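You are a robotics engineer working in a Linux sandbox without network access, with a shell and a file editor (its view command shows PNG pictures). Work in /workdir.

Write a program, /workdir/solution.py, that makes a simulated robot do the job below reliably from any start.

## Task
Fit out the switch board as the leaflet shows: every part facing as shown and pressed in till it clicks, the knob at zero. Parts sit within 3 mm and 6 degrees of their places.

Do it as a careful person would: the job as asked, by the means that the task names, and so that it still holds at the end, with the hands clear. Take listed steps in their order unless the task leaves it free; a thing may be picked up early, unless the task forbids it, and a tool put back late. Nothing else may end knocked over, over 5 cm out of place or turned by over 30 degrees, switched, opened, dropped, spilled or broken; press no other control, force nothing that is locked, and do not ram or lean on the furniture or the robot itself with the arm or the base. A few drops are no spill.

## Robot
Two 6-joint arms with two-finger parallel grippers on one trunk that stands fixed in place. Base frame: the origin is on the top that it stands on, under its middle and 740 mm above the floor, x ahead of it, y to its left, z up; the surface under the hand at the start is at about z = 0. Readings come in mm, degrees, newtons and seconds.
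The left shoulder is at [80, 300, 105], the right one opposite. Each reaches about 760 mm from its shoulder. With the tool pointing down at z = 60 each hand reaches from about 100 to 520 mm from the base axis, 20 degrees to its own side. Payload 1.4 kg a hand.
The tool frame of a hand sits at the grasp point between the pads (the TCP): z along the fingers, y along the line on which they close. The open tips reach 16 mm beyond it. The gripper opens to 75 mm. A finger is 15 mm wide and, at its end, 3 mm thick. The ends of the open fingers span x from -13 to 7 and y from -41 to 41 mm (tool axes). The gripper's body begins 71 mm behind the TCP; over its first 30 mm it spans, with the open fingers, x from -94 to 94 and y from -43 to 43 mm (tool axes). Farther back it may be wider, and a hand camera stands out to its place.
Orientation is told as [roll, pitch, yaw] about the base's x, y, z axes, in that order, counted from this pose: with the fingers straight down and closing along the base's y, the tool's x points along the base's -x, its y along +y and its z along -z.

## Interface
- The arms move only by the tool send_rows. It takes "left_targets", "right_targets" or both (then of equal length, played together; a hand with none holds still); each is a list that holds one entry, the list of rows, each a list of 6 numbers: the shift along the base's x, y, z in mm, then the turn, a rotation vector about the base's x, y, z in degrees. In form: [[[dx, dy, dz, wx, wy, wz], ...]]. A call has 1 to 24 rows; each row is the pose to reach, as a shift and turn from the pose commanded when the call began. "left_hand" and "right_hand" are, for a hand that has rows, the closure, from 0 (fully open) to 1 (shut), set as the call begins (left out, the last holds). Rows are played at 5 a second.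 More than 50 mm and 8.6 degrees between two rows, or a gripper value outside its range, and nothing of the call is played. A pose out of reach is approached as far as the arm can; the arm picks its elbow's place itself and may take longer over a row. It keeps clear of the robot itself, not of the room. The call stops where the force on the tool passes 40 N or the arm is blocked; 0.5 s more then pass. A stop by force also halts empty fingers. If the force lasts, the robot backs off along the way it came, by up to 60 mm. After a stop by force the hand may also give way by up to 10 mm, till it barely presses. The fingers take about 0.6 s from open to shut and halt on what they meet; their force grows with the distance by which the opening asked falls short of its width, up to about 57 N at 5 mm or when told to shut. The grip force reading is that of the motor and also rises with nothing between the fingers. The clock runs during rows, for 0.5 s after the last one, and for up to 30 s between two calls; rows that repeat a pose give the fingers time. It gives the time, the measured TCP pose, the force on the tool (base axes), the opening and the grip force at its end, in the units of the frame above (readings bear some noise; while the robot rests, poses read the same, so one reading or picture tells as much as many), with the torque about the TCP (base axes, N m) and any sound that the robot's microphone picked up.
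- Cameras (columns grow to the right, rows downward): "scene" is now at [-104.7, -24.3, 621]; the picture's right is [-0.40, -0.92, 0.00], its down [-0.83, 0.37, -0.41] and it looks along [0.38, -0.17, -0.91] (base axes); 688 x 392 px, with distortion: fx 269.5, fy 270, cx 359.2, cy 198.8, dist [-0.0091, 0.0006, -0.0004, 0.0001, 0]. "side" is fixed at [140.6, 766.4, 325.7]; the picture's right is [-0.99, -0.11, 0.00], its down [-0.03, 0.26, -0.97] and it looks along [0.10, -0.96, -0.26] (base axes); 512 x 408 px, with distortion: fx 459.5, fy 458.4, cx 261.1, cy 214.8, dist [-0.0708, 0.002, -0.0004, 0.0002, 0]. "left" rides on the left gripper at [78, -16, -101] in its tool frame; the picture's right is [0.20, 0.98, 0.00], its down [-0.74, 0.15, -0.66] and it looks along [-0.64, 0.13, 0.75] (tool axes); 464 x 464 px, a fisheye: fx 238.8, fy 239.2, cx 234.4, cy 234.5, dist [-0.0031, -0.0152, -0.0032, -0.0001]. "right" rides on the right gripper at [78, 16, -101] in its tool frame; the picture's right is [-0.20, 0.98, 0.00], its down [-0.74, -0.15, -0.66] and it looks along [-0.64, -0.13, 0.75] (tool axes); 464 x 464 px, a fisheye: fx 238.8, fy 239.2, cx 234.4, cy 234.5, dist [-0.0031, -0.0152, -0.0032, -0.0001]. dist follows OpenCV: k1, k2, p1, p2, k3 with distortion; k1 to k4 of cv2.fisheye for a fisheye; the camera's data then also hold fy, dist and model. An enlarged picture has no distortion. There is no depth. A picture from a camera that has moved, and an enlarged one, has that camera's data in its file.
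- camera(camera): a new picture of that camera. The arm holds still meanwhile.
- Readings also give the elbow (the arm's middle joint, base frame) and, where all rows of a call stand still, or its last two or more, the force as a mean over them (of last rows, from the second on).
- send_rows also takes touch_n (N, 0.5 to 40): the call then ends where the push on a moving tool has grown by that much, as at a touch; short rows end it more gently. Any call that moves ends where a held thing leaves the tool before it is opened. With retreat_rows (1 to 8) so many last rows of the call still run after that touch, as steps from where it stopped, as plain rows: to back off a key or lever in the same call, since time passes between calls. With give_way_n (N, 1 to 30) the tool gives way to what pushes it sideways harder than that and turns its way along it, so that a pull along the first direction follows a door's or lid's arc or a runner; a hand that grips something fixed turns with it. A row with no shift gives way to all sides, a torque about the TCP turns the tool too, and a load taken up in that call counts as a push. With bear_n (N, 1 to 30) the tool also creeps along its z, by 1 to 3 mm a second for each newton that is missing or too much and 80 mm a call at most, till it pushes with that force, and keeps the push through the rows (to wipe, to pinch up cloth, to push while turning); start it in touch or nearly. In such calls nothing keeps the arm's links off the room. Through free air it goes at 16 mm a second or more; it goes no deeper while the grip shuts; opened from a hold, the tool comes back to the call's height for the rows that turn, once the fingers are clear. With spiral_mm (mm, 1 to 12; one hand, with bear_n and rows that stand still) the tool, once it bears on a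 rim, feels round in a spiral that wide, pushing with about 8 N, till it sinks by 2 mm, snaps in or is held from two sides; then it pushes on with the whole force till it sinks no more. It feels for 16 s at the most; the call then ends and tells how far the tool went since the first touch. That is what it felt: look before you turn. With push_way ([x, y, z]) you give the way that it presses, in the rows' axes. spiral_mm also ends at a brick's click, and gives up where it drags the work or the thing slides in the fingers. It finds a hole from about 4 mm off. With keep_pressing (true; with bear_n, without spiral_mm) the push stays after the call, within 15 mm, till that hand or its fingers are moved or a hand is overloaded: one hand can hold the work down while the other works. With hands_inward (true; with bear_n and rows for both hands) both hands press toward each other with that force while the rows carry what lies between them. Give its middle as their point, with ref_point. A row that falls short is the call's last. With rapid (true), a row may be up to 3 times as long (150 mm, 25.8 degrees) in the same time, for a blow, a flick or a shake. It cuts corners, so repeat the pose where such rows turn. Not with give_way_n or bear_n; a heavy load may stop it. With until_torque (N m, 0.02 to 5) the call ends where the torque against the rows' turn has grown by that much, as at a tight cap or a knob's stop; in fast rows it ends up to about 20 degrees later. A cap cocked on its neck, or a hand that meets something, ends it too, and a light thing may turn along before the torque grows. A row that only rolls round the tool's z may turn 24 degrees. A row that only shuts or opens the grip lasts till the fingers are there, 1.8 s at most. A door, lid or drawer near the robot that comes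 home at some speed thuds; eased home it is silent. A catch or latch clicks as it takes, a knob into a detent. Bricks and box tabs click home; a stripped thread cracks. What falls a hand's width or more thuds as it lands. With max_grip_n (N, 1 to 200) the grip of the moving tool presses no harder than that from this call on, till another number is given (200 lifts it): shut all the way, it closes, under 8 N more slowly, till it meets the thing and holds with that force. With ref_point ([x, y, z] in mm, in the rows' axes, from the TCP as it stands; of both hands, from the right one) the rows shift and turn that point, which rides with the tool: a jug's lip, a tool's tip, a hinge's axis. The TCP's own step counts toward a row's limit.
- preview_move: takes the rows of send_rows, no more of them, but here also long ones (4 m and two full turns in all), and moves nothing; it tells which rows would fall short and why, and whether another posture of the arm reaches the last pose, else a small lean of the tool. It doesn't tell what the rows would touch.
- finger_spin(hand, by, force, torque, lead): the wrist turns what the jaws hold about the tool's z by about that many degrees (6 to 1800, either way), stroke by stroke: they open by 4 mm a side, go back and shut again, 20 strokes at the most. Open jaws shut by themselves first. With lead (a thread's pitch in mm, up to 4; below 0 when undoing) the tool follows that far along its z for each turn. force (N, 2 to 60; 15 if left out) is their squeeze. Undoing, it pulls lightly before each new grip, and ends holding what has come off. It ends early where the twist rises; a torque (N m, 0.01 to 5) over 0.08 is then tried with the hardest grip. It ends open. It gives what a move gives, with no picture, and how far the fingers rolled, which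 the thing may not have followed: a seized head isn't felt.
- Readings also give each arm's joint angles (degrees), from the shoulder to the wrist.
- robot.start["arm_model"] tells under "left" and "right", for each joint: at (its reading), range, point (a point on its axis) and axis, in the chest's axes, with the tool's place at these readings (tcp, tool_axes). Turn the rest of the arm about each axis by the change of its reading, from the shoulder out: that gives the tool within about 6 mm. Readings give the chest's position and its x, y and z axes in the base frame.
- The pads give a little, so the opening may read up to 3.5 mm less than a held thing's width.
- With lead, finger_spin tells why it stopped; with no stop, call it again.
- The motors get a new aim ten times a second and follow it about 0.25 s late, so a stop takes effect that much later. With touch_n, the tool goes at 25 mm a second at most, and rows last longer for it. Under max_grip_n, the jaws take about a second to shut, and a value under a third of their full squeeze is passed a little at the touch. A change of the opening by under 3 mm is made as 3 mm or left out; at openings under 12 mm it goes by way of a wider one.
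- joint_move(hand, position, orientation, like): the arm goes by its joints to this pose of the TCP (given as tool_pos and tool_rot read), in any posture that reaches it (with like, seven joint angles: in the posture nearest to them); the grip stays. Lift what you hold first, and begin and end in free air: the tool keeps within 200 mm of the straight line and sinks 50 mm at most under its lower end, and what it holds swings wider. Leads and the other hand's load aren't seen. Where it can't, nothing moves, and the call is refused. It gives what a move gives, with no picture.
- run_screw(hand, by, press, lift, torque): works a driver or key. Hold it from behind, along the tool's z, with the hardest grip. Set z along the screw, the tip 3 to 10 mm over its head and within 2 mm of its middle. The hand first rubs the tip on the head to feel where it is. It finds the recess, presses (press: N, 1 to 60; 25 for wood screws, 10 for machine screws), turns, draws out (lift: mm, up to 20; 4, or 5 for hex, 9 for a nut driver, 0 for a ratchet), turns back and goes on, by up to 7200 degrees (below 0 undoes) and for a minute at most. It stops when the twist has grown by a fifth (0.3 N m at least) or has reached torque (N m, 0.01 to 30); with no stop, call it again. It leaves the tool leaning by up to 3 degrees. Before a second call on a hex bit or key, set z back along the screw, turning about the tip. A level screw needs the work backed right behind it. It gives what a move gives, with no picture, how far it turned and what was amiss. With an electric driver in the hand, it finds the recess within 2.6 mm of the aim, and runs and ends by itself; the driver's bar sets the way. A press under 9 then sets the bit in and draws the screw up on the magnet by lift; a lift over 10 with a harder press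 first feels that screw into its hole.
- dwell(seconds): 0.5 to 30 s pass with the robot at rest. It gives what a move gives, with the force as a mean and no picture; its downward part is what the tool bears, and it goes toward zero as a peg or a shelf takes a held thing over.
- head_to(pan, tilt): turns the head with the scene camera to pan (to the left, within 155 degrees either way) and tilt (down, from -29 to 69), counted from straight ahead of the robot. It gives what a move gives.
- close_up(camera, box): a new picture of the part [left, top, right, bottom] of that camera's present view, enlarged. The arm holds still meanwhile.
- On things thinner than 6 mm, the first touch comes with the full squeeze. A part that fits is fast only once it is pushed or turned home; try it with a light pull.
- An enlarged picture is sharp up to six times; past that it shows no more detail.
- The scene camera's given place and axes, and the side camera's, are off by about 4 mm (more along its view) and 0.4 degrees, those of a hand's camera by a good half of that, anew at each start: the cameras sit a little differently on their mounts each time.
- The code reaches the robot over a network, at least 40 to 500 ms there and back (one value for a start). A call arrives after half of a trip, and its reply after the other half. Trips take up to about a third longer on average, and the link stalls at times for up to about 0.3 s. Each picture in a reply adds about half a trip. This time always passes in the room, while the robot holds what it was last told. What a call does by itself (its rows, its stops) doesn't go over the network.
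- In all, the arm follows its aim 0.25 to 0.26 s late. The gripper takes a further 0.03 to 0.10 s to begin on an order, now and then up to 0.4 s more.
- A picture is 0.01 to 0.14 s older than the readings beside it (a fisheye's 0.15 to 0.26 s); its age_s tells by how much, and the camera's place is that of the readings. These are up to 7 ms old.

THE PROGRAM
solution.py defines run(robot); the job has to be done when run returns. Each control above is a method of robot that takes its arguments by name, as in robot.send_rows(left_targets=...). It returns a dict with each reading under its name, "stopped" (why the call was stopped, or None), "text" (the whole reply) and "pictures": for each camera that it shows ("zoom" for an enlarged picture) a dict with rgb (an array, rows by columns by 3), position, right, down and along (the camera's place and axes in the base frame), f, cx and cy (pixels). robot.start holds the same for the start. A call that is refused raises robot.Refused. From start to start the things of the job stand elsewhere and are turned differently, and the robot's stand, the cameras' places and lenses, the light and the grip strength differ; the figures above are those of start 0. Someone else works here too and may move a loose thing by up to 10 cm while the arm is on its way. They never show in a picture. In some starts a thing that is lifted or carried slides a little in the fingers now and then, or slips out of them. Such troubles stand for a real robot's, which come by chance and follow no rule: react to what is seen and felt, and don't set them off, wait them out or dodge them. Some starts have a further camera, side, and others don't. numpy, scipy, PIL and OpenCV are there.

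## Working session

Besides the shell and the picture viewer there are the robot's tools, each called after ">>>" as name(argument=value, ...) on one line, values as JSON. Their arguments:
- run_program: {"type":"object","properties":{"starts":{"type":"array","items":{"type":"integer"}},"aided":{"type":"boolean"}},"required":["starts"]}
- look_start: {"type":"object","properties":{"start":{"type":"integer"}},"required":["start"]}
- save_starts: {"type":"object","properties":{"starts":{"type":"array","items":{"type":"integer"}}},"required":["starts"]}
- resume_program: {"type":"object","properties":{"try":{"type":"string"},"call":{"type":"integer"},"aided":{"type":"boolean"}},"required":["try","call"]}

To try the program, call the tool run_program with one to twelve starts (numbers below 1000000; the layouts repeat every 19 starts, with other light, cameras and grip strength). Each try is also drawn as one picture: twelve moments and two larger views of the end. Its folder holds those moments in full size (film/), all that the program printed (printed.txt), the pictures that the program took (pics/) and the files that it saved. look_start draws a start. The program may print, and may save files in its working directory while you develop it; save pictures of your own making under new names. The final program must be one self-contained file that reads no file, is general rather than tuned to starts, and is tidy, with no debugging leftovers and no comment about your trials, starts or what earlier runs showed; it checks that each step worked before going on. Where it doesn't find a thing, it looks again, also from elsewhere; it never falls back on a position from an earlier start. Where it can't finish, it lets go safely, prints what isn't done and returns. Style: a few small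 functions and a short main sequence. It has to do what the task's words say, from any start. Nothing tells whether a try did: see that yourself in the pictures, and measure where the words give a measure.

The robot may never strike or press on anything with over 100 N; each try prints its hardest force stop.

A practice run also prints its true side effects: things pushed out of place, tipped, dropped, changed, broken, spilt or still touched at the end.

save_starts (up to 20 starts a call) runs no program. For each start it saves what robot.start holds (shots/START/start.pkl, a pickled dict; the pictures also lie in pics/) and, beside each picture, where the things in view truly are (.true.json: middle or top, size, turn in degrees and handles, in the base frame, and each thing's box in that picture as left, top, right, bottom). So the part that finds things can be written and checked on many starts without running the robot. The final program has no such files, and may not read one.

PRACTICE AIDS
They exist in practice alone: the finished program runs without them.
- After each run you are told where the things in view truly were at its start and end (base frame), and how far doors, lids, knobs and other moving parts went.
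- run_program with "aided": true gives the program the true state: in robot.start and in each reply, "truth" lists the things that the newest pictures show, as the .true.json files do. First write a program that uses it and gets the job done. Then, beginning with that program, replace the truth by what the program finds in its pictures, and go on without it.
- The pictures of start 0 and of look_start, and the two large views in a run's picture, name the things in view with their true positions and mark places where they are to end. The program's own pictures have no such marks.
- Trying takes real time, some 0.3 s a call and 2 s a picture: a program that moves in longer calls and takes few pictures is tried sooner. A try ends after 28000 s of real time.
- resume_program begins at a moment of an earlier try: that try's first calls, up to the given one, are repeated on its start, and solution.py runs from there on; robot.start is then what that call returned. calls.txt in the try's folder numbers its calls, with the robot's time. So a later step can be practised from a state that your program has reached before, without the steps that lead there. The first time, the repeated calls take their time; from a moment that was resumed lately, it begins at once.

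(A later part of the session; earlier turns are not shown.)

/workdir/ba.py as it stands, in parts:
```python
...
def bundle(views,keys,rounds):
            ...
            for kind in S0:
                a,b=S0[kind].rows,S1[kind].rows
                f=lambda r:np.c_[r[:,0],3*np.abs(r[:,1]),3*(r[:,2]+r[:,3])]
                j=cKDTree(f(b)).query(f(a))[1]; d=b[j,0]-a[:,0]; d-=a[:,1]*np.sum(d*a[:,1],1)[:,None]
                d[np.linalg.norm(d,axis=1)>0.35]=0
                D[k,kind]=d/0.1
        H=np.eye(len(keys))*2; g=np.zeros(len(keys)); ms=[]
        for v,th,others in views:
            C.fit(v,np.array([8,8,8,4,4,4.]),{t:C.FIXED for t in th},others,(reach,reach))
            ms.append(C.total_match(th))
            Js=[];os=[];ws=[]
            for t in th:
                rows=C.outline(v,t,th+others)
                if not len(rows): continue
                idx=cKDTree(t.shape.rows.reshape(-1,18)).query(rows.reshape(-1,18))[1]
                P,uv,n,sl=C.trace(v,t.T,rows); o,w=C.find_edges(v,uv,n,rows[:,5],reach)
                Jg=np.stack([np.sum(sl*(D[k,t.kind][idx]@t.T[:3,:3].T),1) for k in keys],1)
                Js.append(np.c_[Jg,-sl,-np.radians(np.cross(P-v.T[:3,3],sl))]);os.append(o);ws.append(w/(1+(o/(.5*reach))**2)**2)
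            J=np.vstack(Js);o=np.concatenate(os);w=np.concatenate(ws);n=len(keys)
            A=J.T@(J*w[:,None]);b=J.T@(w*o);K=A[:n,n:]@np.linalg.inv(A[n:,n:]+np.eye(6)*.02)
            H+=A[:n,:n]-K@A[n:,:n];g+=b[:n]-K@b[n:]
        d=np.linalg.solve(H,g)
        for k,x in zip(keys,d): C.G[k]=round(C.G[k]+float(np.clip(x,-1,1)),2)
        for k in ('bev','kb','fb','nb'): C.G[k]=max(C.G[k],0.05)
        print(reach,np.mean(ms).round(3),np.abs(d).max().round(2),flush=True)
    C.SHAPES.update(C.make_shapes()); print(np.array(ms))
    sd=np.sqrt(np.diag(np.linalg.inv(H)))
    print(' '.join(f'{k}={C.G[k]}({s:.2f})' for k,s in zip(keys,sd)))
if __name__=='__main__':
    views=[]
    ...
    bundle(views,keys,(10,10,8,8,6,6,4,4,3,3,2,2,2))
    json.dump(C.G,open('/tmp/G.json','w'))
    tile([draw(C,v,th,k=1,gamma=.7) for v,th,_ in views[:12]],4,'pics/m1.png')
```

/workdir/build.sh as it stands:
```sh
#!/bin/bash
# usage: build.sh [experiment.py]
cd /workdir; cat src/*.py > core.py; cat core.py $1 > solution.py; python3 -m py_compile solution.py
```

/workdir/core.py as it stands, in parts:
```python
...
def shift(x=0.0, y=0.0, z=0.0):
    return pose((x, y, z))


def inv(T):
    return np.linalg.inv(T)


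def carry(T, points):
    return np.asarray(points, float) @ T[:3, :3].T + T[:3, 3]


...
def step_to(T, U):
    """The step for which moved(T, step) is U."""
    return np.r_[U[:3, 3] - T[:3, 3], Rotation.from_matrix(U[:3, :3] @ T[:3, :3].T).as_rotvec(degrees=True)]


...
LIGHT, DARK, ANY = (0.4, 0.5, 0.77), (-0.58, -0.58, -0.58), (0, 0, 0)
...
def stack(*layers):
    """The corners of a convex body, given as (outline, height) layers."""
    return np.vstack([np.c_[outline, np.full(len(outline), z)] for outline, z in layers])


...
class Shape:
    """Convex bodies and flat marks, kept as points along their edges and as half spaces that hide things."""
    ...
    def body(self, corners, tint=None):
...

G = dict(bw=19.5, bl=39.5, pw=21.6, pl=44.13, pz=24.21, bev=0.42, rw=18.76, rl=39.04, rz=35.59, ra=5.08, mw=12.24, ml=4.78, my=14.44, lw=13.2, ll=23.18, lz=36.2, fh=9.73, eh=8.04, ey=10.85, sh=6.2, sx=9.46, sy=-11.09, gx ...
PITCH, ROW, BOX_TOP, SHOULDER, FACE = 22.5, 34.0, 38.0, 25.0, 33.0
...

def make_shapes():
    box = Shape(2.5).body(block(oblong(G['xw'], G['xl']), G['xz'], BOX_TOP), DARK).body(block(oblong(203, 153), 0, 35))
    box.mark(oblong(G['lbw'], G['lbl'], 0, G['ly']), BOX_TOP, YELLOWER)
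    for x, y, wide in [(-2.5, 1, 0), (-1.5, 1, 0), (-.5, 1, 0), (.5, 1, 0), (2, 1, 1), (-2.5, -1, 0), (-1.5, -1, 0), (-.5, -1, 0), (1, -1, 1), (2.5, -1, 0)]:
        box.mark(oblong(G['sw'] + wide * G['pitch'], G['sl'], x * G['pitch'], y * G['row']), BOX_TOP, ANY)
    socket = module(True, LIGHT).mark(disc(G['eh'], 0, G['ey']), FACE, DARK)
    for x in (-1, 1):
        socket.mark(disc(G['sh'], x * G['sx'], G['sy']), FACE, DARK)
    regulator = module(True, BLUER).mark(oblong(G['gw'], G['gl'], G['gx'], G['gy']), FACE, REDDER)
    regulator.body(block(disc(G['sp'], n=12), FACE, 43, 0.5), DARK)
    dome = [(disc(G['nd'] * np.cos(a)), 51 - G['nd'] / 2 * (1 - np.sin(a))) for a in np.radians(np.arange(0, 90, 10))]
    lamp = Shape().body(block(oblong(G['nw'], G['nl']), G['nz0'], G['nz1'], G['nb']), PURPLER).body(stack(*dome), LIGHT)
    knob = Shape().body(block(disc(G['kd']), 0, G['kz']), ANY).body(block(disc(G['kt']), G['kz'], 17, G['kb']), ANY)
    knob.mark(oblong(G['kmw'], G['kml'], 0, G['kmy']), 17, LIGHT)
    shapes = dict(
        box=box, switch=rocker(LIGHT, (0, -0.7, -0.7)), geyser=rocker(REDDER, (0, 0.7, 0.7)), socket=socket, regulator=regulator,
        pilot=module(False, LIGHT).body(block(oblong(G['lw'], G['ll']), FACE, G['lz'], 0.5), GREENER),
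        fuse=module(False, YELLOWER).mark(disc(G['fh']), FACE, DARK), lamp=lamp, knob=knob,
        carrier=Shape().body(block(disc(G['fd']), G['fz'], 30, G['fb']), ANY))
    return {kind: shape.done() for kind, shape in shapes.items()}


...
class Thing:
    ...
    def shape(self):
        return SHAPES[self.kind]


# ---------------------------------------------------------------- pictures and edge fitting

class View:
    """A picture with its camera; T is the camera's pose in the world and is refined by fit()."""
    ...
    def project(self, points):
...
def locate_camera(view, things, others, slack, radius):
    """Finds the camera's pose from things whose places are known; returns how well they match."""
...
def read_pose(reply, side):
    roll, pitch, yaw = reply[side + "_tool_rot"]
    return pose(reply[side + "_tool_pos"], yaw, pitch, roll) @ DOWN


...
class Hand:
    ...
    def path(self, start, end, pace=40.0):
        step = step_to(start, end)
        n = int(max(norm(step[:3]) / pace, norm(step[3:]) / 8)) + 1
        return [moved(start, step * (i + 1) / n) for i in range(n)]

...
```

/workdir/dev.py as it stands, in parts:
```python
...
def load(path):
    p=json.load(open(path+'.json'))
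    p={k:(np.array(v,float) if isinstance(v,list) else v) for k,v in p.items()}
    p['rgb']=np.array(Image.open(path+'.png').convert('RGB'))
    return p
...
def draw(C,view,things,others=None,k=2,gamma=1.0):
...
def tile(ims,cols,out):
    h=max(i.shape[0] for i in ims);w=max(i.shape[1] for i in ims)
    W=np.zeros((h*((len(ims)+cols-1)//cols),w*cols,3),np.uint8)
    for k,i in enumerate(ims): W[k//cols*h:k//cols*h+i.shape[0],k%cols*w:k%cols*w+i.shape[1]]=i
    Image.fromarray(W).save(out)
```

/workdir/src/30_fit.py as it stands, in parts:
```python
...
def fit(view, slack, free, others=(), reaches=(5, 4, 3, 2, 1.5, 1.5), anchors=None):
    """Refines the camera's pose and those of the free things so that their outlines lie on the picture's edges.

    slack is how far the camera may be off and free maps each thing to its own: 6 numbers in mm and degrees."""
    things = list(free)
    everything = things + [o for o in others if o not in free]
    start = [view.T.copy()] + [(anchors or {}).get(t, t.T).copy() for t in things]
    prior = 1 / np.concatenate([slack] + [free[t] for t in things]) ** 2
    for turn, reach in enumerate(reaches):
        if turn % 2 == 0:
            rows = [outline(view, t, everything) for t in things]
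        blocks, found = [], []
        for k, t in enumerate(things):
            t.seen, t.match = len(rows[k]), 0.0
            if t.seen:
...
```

View /workdir/pics/m1.png

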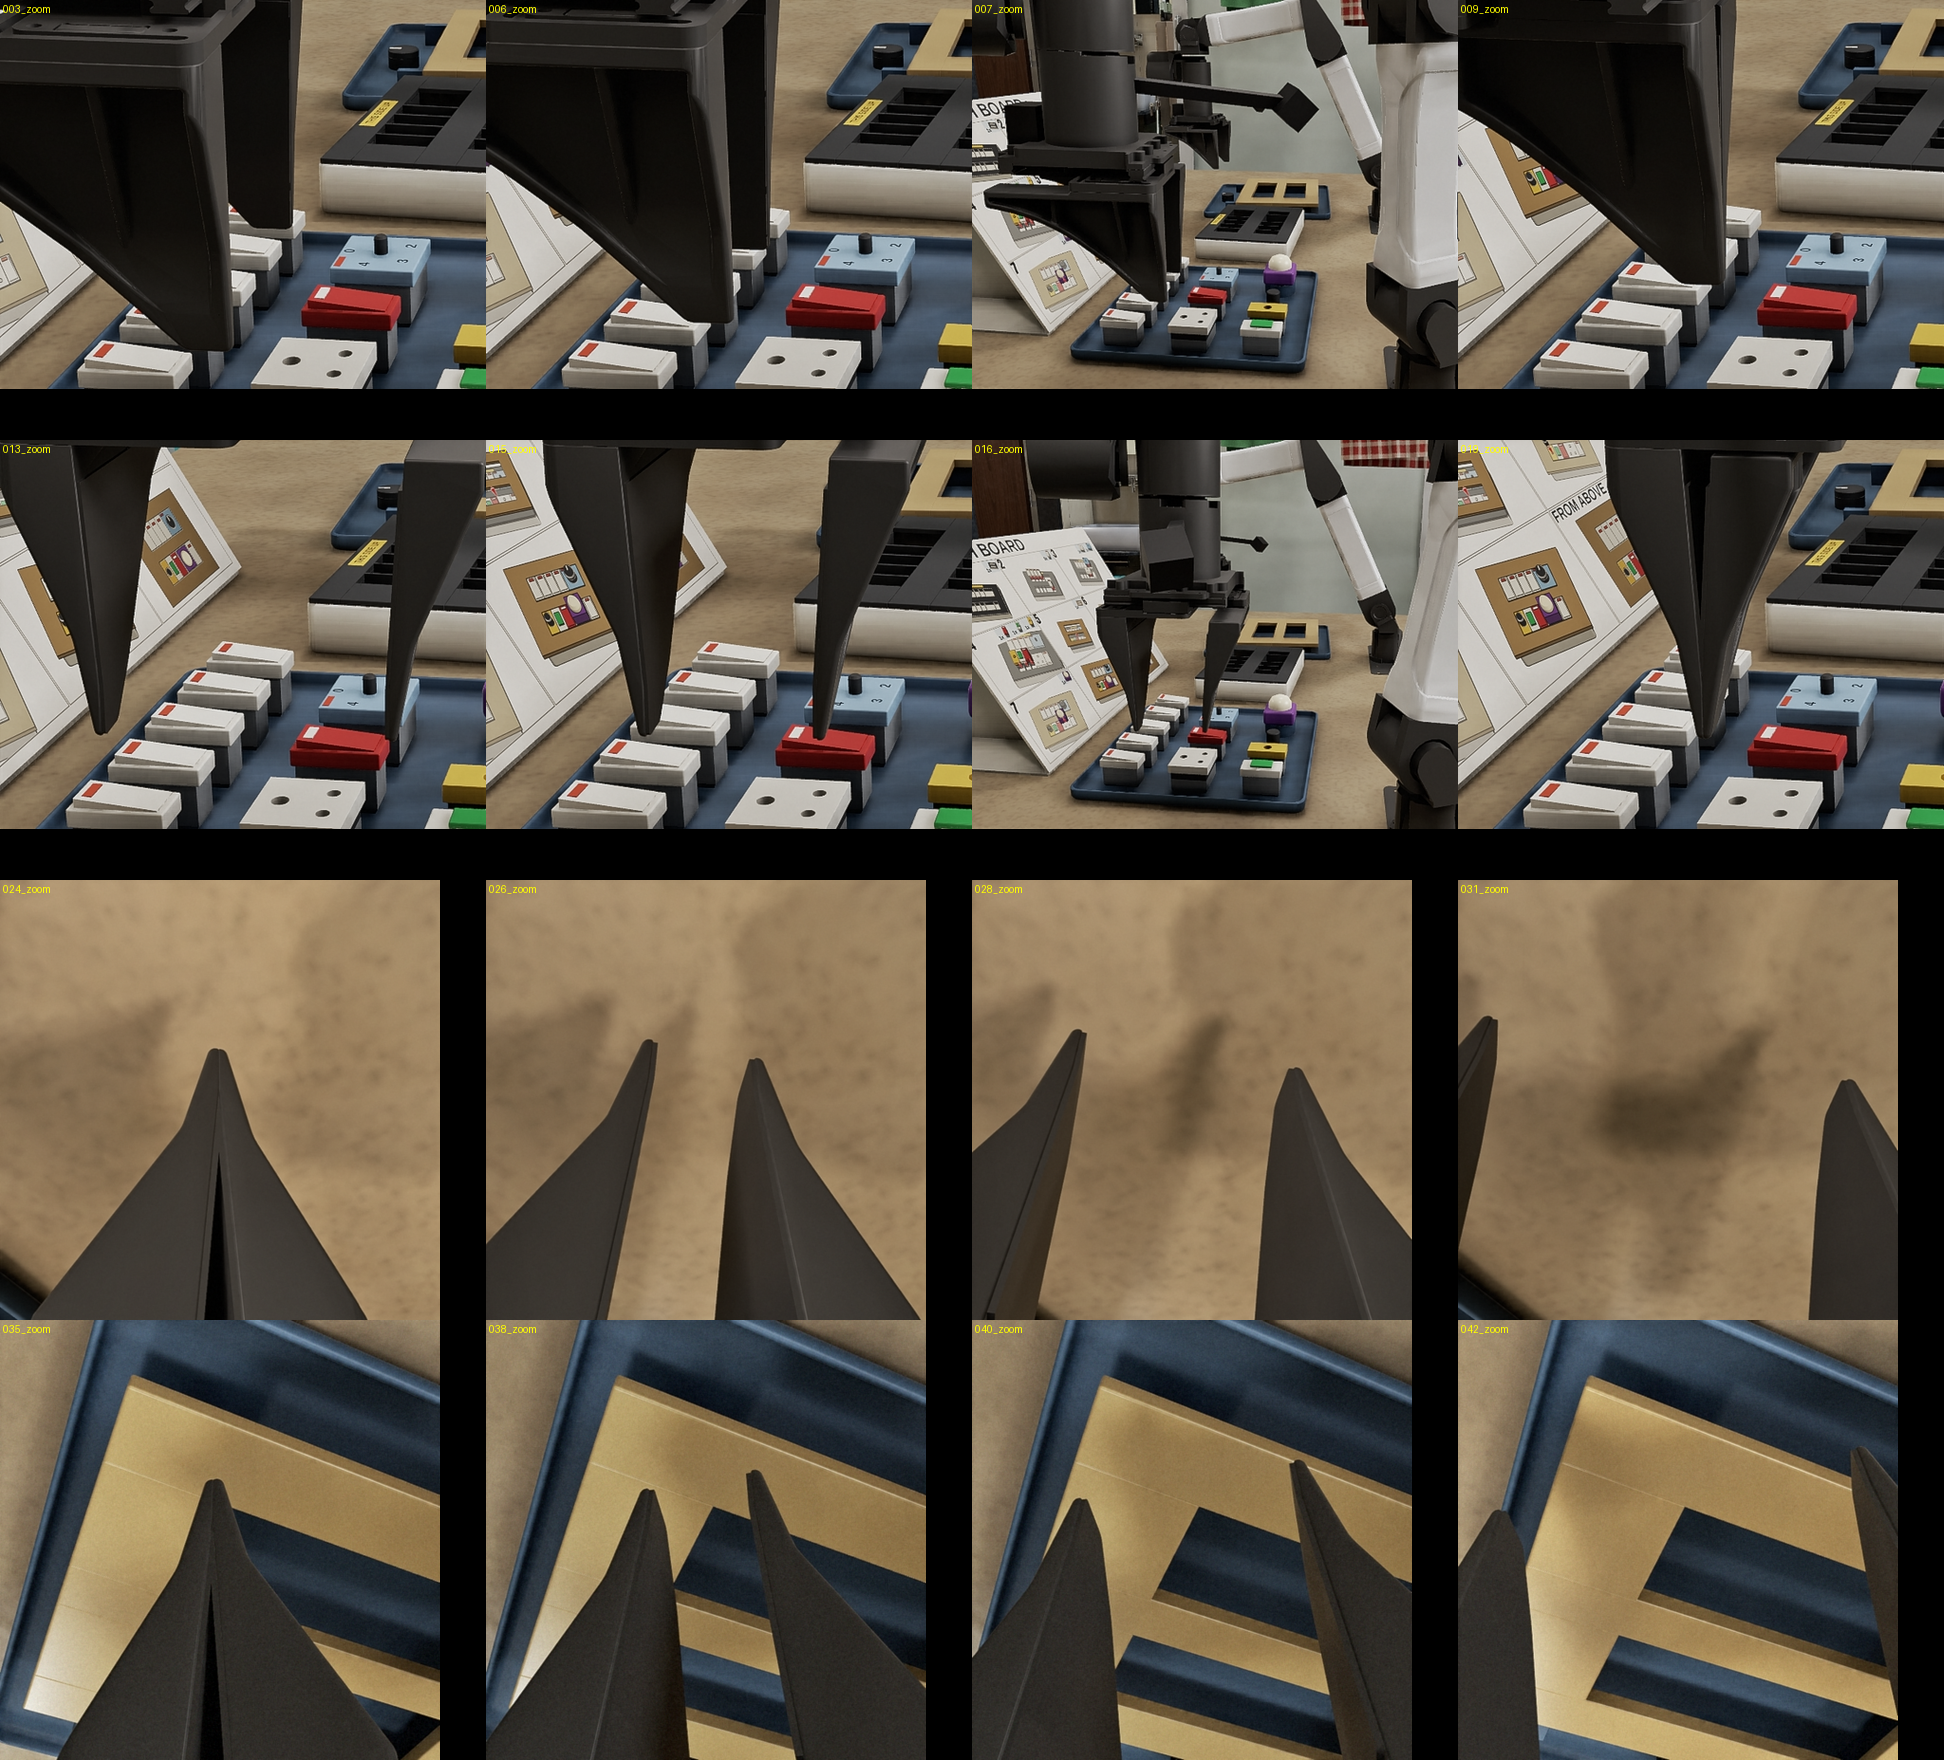

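```bash
cd /workdir && cat > /tmp/f1.py <<'EOF'
import sys; sys.path.insert(0,'/workdir')
from dev import *
import core as C, pickle
np.set_printoptions(precision=2,suppress=True,linewidth=190)
S=pickle.load(open('runs/010_start0/shots.pkl','rb'))
ims=[]
def plane(v,T,ax,val,r0,r1,z0,z1,s=6):
    a=np.arange(r0,r1,1/s); z=np.arange(z0,z1,1/s); Z,A=np.meshgrid(z,a,indexing='ij')
    P=np.stack([A,np.full_like(A,val),Z],-1) if ax=='y' else np.stack([np.full_like(A,val),A,Z],-1)
    uv=v.project(C.carry(T,P)).astype(np.float32)
    im=cv2.remap(v.rgb,uv,None,cv2.INTER_CUBIC); im=(255*(im/255.)**.55).astype(np.uint8)
    for x in range(int(np.ceil(r0/10)*10),r1,10):
        u=int((x-r0)*s); cv2.line(im,(u,0),(u,im.shape[0]),(255,255,0) if x==0 else (90,90,0)); cv2.putText(im,str(x),(u+1,12),0,.4,(255,255,0))
    for x in range(int(np.ceil(z0/10)*10),z1,10):
        u=int((x-z0)*s); cv2.line(im,(0,u),(im.shape[1],u),(255,255,0) if x==0 else (90,90,0)); cv2.putText(im,str(x),(2,u-2),0,.4,(255,255,0))
    return im
for i in (3,2):
    tag,cam,z,rd,T,w=S[i]; v=C.View(z); print(C.carry(C.inv(T),v.T[:3,3]),w)
    ims.append(plane(v,T,'y',0 if i==3 else 22,-100,30,-85,30))
for i in (7,5):
    tag,cam,z,rd,T,w=S[i]; v=C.View(z); print(C.carry(C.inv(T),v.T[:3,3]),w)
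    ims.append(plane(v,T,'x',5,-60,70,-85,30))
tile(ims,2,'pics/m1.png')
EOF
python3 /tmp/f1.py
```

```text
[  99.4   344.83 -140.55] 0.0
[  99.51  344.73 -140.46] 44.0
[ 350.86  -96.63 -125.7 ] 0.0
[ 350.76  -96.64 -125.72] 43.7
```

View /workdir/pics/m1.png

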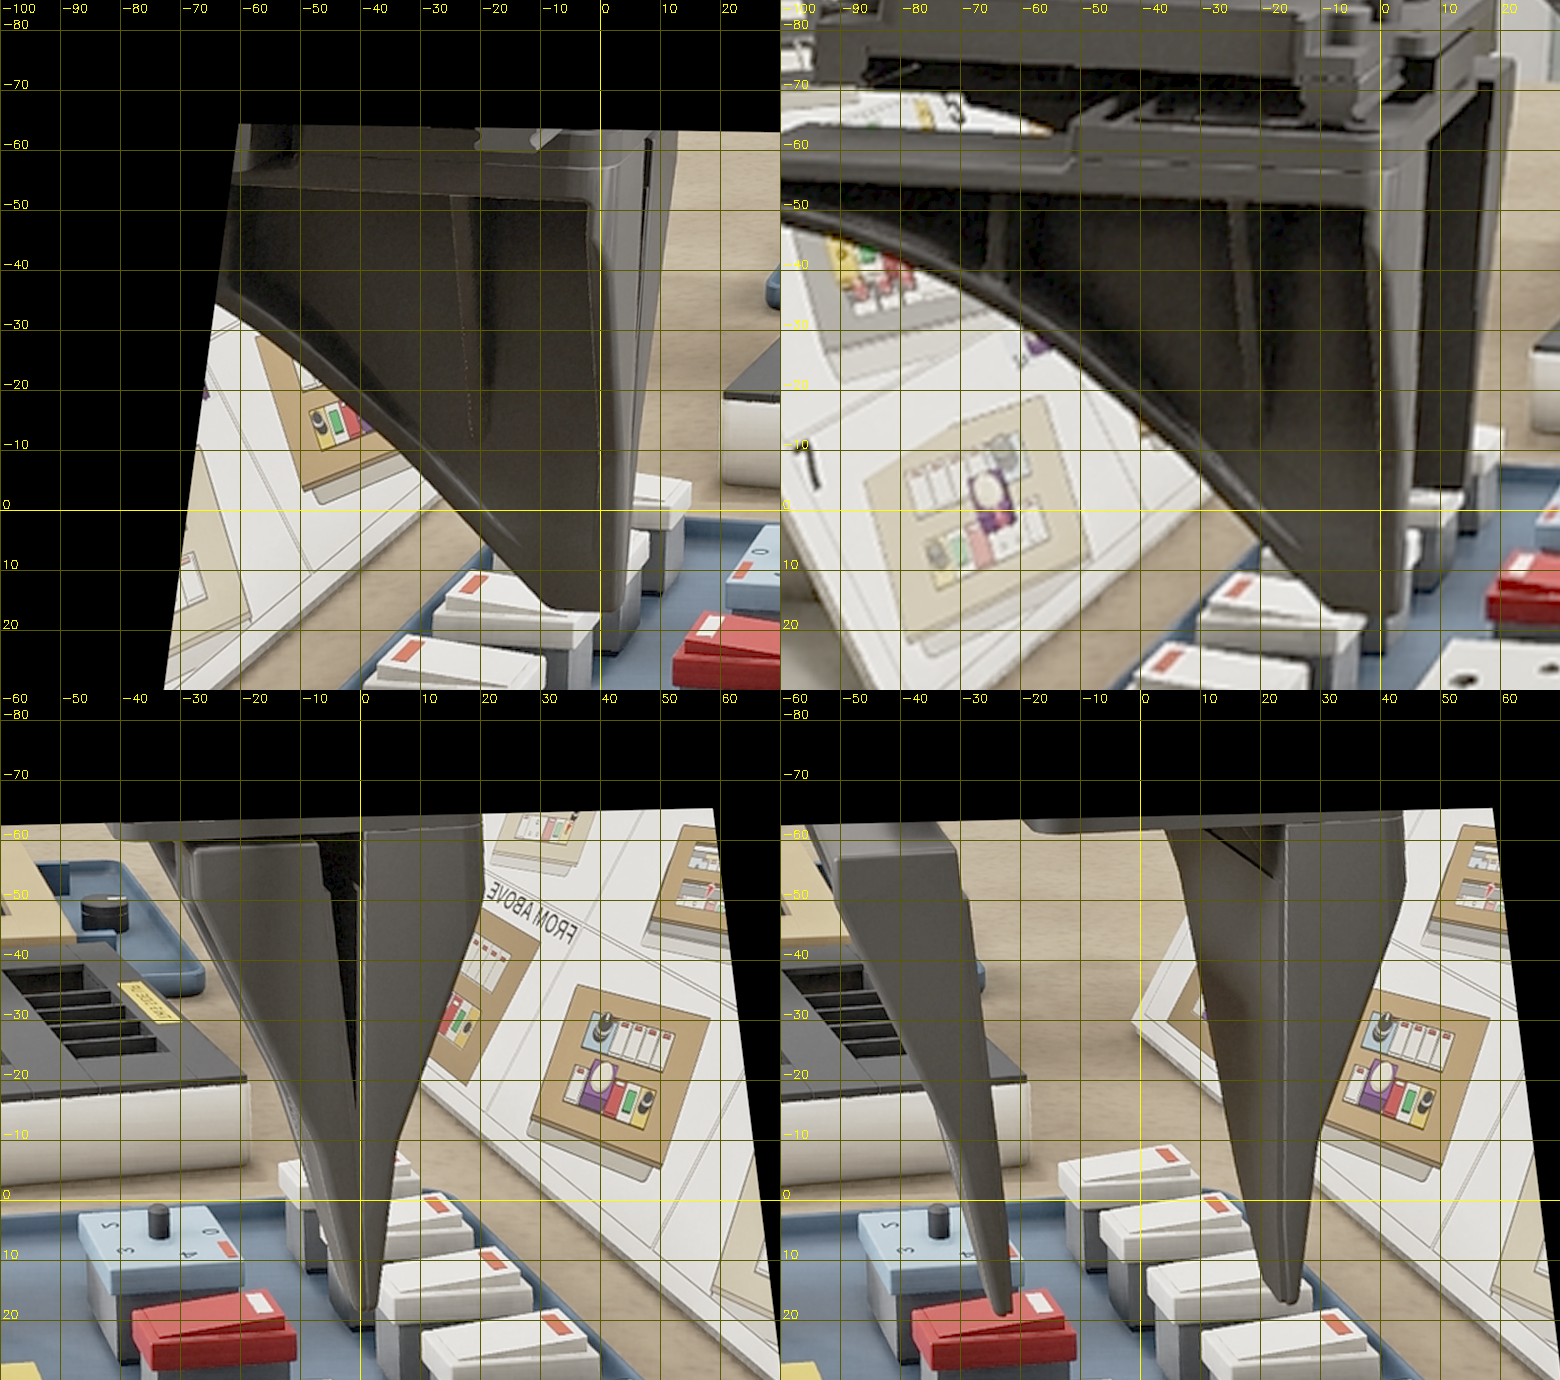

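```bash
cd /workdir && python3 - <<'EOF'
s=open('src/20_models.py').read()
s=s.replace("bw2=42.0, pw2=44.24)","bw2=42.0, pw2=44.24,\n         Fz=16.0, Fb0=-6.0, Ff0=6.0, Fo0=2.5, Fb1=-8.0, Ff1=7.0, Fo1=3.2, Fb2=-30.0, Ff2=7.0, Fo2=6.3, Fi2=0.0, Fb3=-50.0, Ff3=7.0, Fo3=14.0, Fi3=1.5, Fi0=0.0, Fk=-10.0)")
s=s.replace("def make_shapes():","""def finger(side):
    \"\"\"One finger in the tool's axes, with its pad at y = 0.\"\"\"
    layers = [(np.array([[back, inner], [front, inner], [front, outer], [back, outer]]) * [1, side], z) for z, back, front, inner, outer in [
        (G['Fz'], G['Fb0'], G['Ff0'], G['Fi0'], G['Fo0']), (G['Fz'] - 1.5, G['Fb1'], G['Ff1'], G['Fi0'], G['Fo1']), (G['Fk'], G['Fb2'], G['Ff2'], G['Fi2'], G['Fo2']),
        (-28, G['Fb3'], G['Ff3'], G['Fi3'], G['Fo3']), (-50, -90, 8, 2, 25), (-130, -94, 18, -40, 25)]]
    s = Shape(1.0).body(stack(*layers[:3]), DARK).body(stack(*layers[2:4]), DARK).body(stack(*layers[3:5])).body(stack(*layers[4:]))
    s.rows = [row for row in s.rows if abs(row[5]) > 0.1 or row[2] > 15]
    return s


def make_shapes():""")
s=s.replace("lamp=lamp, knob=knob,","lamp=lamp, knob=knob, finger=finger(1), thumb=finger(-1),")
open('src/20_models.py','w').write(s)
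EOF
./build.sh; cat > /tmp/f2.py <<'EOF'
import sys; sys.path.insert(0,'/workdir')
from dev import *
import core as C, pickle, ba
np.set_printoptions(precision=2,suppress=True,linewidth=190)
def fingers(w): return [C.Thing('finger',C.shift(0,w/2,0)),C.Thing('thumb',C.shift(0,-w/2,0))]
views=[];nom=[]
def add(p,rd,w,r):
    v=C.View(p); v.T=C.inv(rd)@v.T; th=fingers(w); nom.append(v.T.copy())
    m=C.locate_camera(v,th,th,np.array([3,3,3,.3,.3,.3]),r); views.append((v,th,[]))
for s in range(19):
    st=pickle.load(open(f'shots/{s}/start.pkl','rb'))
    for side in ('left','right'): add(st['pictures'][side],C.read_pose(st,side),st[side+'_width'],10)
for tag,cam,z,rd,T,w in pickle.load(open('runs/010_start0/shots.pkl','rb')):
    if cam!='side': add(z,rd,w,25 if tag=='h' else 10)
keys=[k for k in C.G if k[0]=='F' and k!='Fz']
import types
src=open('ba.py').read().split("if __name__")[0].replace("np.array([8,8,8,4,4,4.])","np.array([3,3,3,.1,.1,.1])").replace("np.eye(6)*.02","np.diag([.1,.1,.1,100,100,100])")
exec(src)
bundle(views,keys,(6,6,4,4,3,3,2,2,1.5,1.5))
d=np.array([C.step_to(n,v[0].T) for n,v in zip(nom,views)]); print(d[:38:2].mean(0),d[1:38:2].mean(0),d[:38].std(0)); print(d[:2],d[38:])
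json.dump(C.G,open('/tmp/G.json','w'))
tile([draw(C,v,th,k=1,gamma=.7) for v,th,_ in views[38:42]+views[43:47]+views[2:6]],4,'pics/m1.png')
EOF
python3 /tmp/f2.py
```

```text
6 0.666 3.88
6 0.785 2.85
4 0.818 1.56
4 0.829 0.59
3 0.834 0.1
3 0.836 0.08
2 0.837 0.06
2 0.839 0.11
1.5 0.838 0.06
1.5 0.839 0.07
[0.96 0.97 0.74 0.81 0.84 0.71 0.71 0.95 0.92 0.92 0.96 0.94 0.93 0.9  0.74 0.8  0.78 0.82 0.69 0.9  0.97 0.93 0.92 0.91 0.83 0.87 0.94 0.92 0.85
 0.92 0.74 0.92 0.88 0.9  0.5  0.75 0.88 0.91 0.83 0.83 0.89 0.85 0.95 0.61 0.63 0.75 0.62 0.76]
Fb0=-4.44(0.48) Ff0=4.97(0.25) Fo0=2.22(0.20) Fb1=-8.35(0.25) Ff1=5.21(0.24) Fo1=2.69(0.08) Fb2=-30.48(0.31) Ff2=5.07(0.24) Fo2=7.07(0.07) Fi2=0.45(0.05) Fb3=-46.65(0.34) Ff3=5.25(0.25) Fo3=13.65(0.13) Fi3=1.78(0.07) Fi0=-0.22(0.04) Fk=-11.08(0.21)
[-3.85  0.6   2.31 -0.15  0.71 -0.16] [-3.46 -0.23  0.76 -0.28  0.88 -0.2 ] [1.86 1.23 2.61 0.45 0.63 0.53]
[[-1.61  0.23  0.04 -0.22  1.32 -0.43]
 [-1.98  0.08 -0.29 -0.13  0.7  -0.16]] [[  2.76  -0.74  -7.14   0.25   2.06  -0.21]
 [ -3.05   1.36   2.47   0.21   1.41   0.25]
 [ -1.34   1.25   0.78   0.23   1.07   0.19]
 [ -1.77  -0.27  -0.26  -0.17   1.43  -0.27]
 [ -1.89   0.74   0.67   0.03   1.25  -0.12]
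 [  5.34   1.94 -11.98  -0.19   1.57  -0.13]
 [ -0.14  -0.47   0.45   0.09  -0.36  -0.65]
 [ -1.88   0.05   0.52  -0.02   0.66  -0.07]
 [ -2.25  -0.12  -1.14  -0.13   1.08  -0.1 ]
 [ -2.53  -0.36   0.3   -0.25   0.92  -0.23]]
```

View /workdir/pics/m1.png

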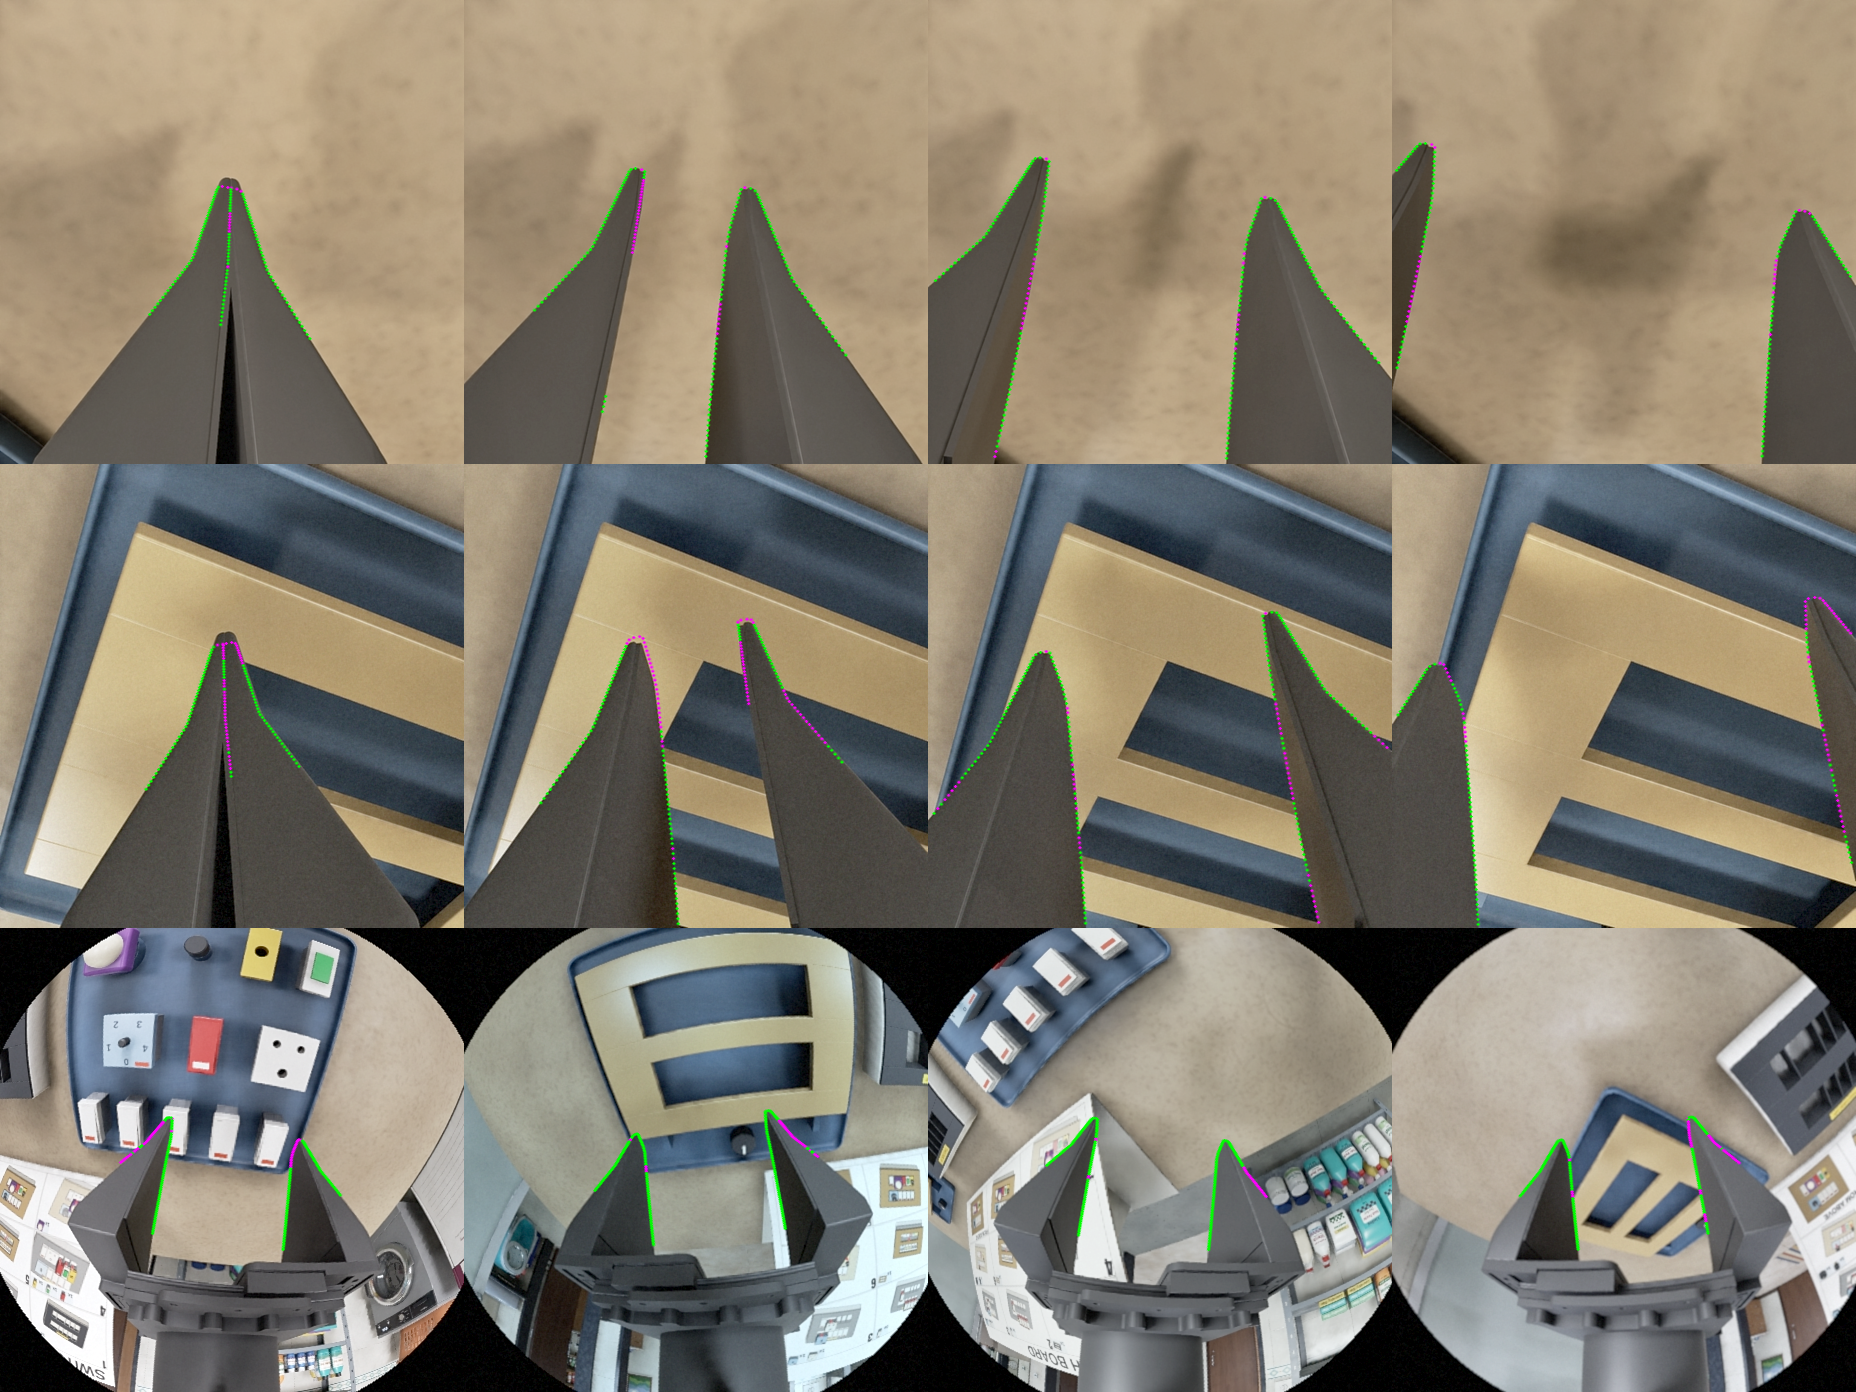

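```bash
cd /workdir && python3 - <<'EOF'
s=open('src/30_fit.py').read()
s=s.replace("start = [view.T.copy()] + [(anchors or {}).get(t, t.T).copy() for t in things]","start = [(anchors or {}).get(t, t.T).copy() for t in [view] + things]")
open('src/30_fit.py','w').write(s)
s=open('/tmp/f2.py').read()
s=s.replace("if cam!='side':","if cam!='side' and w>40:").replace("nom.append(v.T.copy())","nom.append(v.T.copy()); v.nom=v.T.copy()")
s=s.replace('''.replace("np.array([8,8,8,4,4,4.])","np.array([3,3,3,.1,.1,.1])").replace("np.eye(6)*.02","np.diag([.1,.1,.1,100,100,100])")''',
 '''.replace("np.array([8,8,8,4,4,4.]),{t:C.FIXED for t in th},others,(reach,reach))","np.array([2,2,2,.2,.2,.2]),{t:C.FIXED for t in th},others,(reach,reach),{v:v.nom})").replace("np.eye(6)*.02)","PR); b[n:]+=PR@C.step_to(v.T,v.nom)").replace("np.eye(len(keys))*2","np.eye(len(keys))*.3")
PR=np.diag([.1,.1,.1,10,10,10])''')
s=s.replace("views[38:42]+views[43:47]+views[2:6]","views[38:40]+views[41:43]+views[2:10]").replace("(6,6,4,4,3,3,2,2,1.5,1.5)","(6,6,6,4,4,4,3,3,3,2,2,2,1.5,1.5)")
open('/tmp/f2.py','w').write(s)
EOF
./build.sh; python3 /tmp/f2.py
```

```text
6 0.632 5.13
6 0.8 3.53
6 0.839 2.52
4 0.851 1.32
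4 0.857 0.35
4 0.857 0.16
3 0.859 0.05
3 0.858 0.06
3 0.858 0.02
2 0.858 0.09
2 0.858 0.06
2 0.858 0.03
1.5 0.857 0.06
1.5 0.857 0.02
[0.97 0.97 0.75 0.81 0.84 0.7  0.72 0.95 0.92 0.92 0.97 0.94 0.93 0.92 0.75 0.8  0.78 0.82 0.7  0.9  0.97 0.94 0.93 0.92 0.85 0.91 0.96 0.92 0.86
 0.93 0.74 0.92 0.94 0.9  0.54 0.76 0.87 0.92 0.88 0.88 0.96 0.75 0.64 0.76]
Fb0=-3.89(0.69) Ff0=5.65(0.43) Fo0=2.7(0.28) Fb1=-7.71(0.46) Ff1=5.87(0.44) Fo1=3.31(0.17) Fb2=-29.39(0.55) Ff2=5.81(0.44) Fo2=7.91(0.19) Fi2=1.04(0.14) Fb3=-45.47(0.62) Ff3=6.12(0.46) Fo3=14.56(0.30) Fi3=2.43(0.16) Fi0=0.37(0.12) Fk=-11.03(0.32)
[-0.68  0.78  1.56 -0.08  0.01 -0.02] [-0.11  0.73  0.25 -0.05  0.02 -0.04] [2.18 1.61 2.28 0.1  0.09 0.08]
[[ 2.54  0.89 -0.28 -0.04  0.14 -0.09]
 [ 1.3   0.7  -1.02 -0.01 -0.06 -0.08]] [[ 3.35  0.48 -0.85  0.09 -0.    0.13]
 [ 2.84  0.18 -0.11 -0.05  0.02  0.01]
 [ 3.1   0.35 -0.81 -0.04  0.02 -0.02]
 [ 2.59  0.84 -1.21  0.1  -0.31  0.01]
 [ 1.79  0.58 -1.11  0.04 -0.08 -0.05]
 [ 1.76  1.04 -1.29  0.04 -0.04  0.04]]
```

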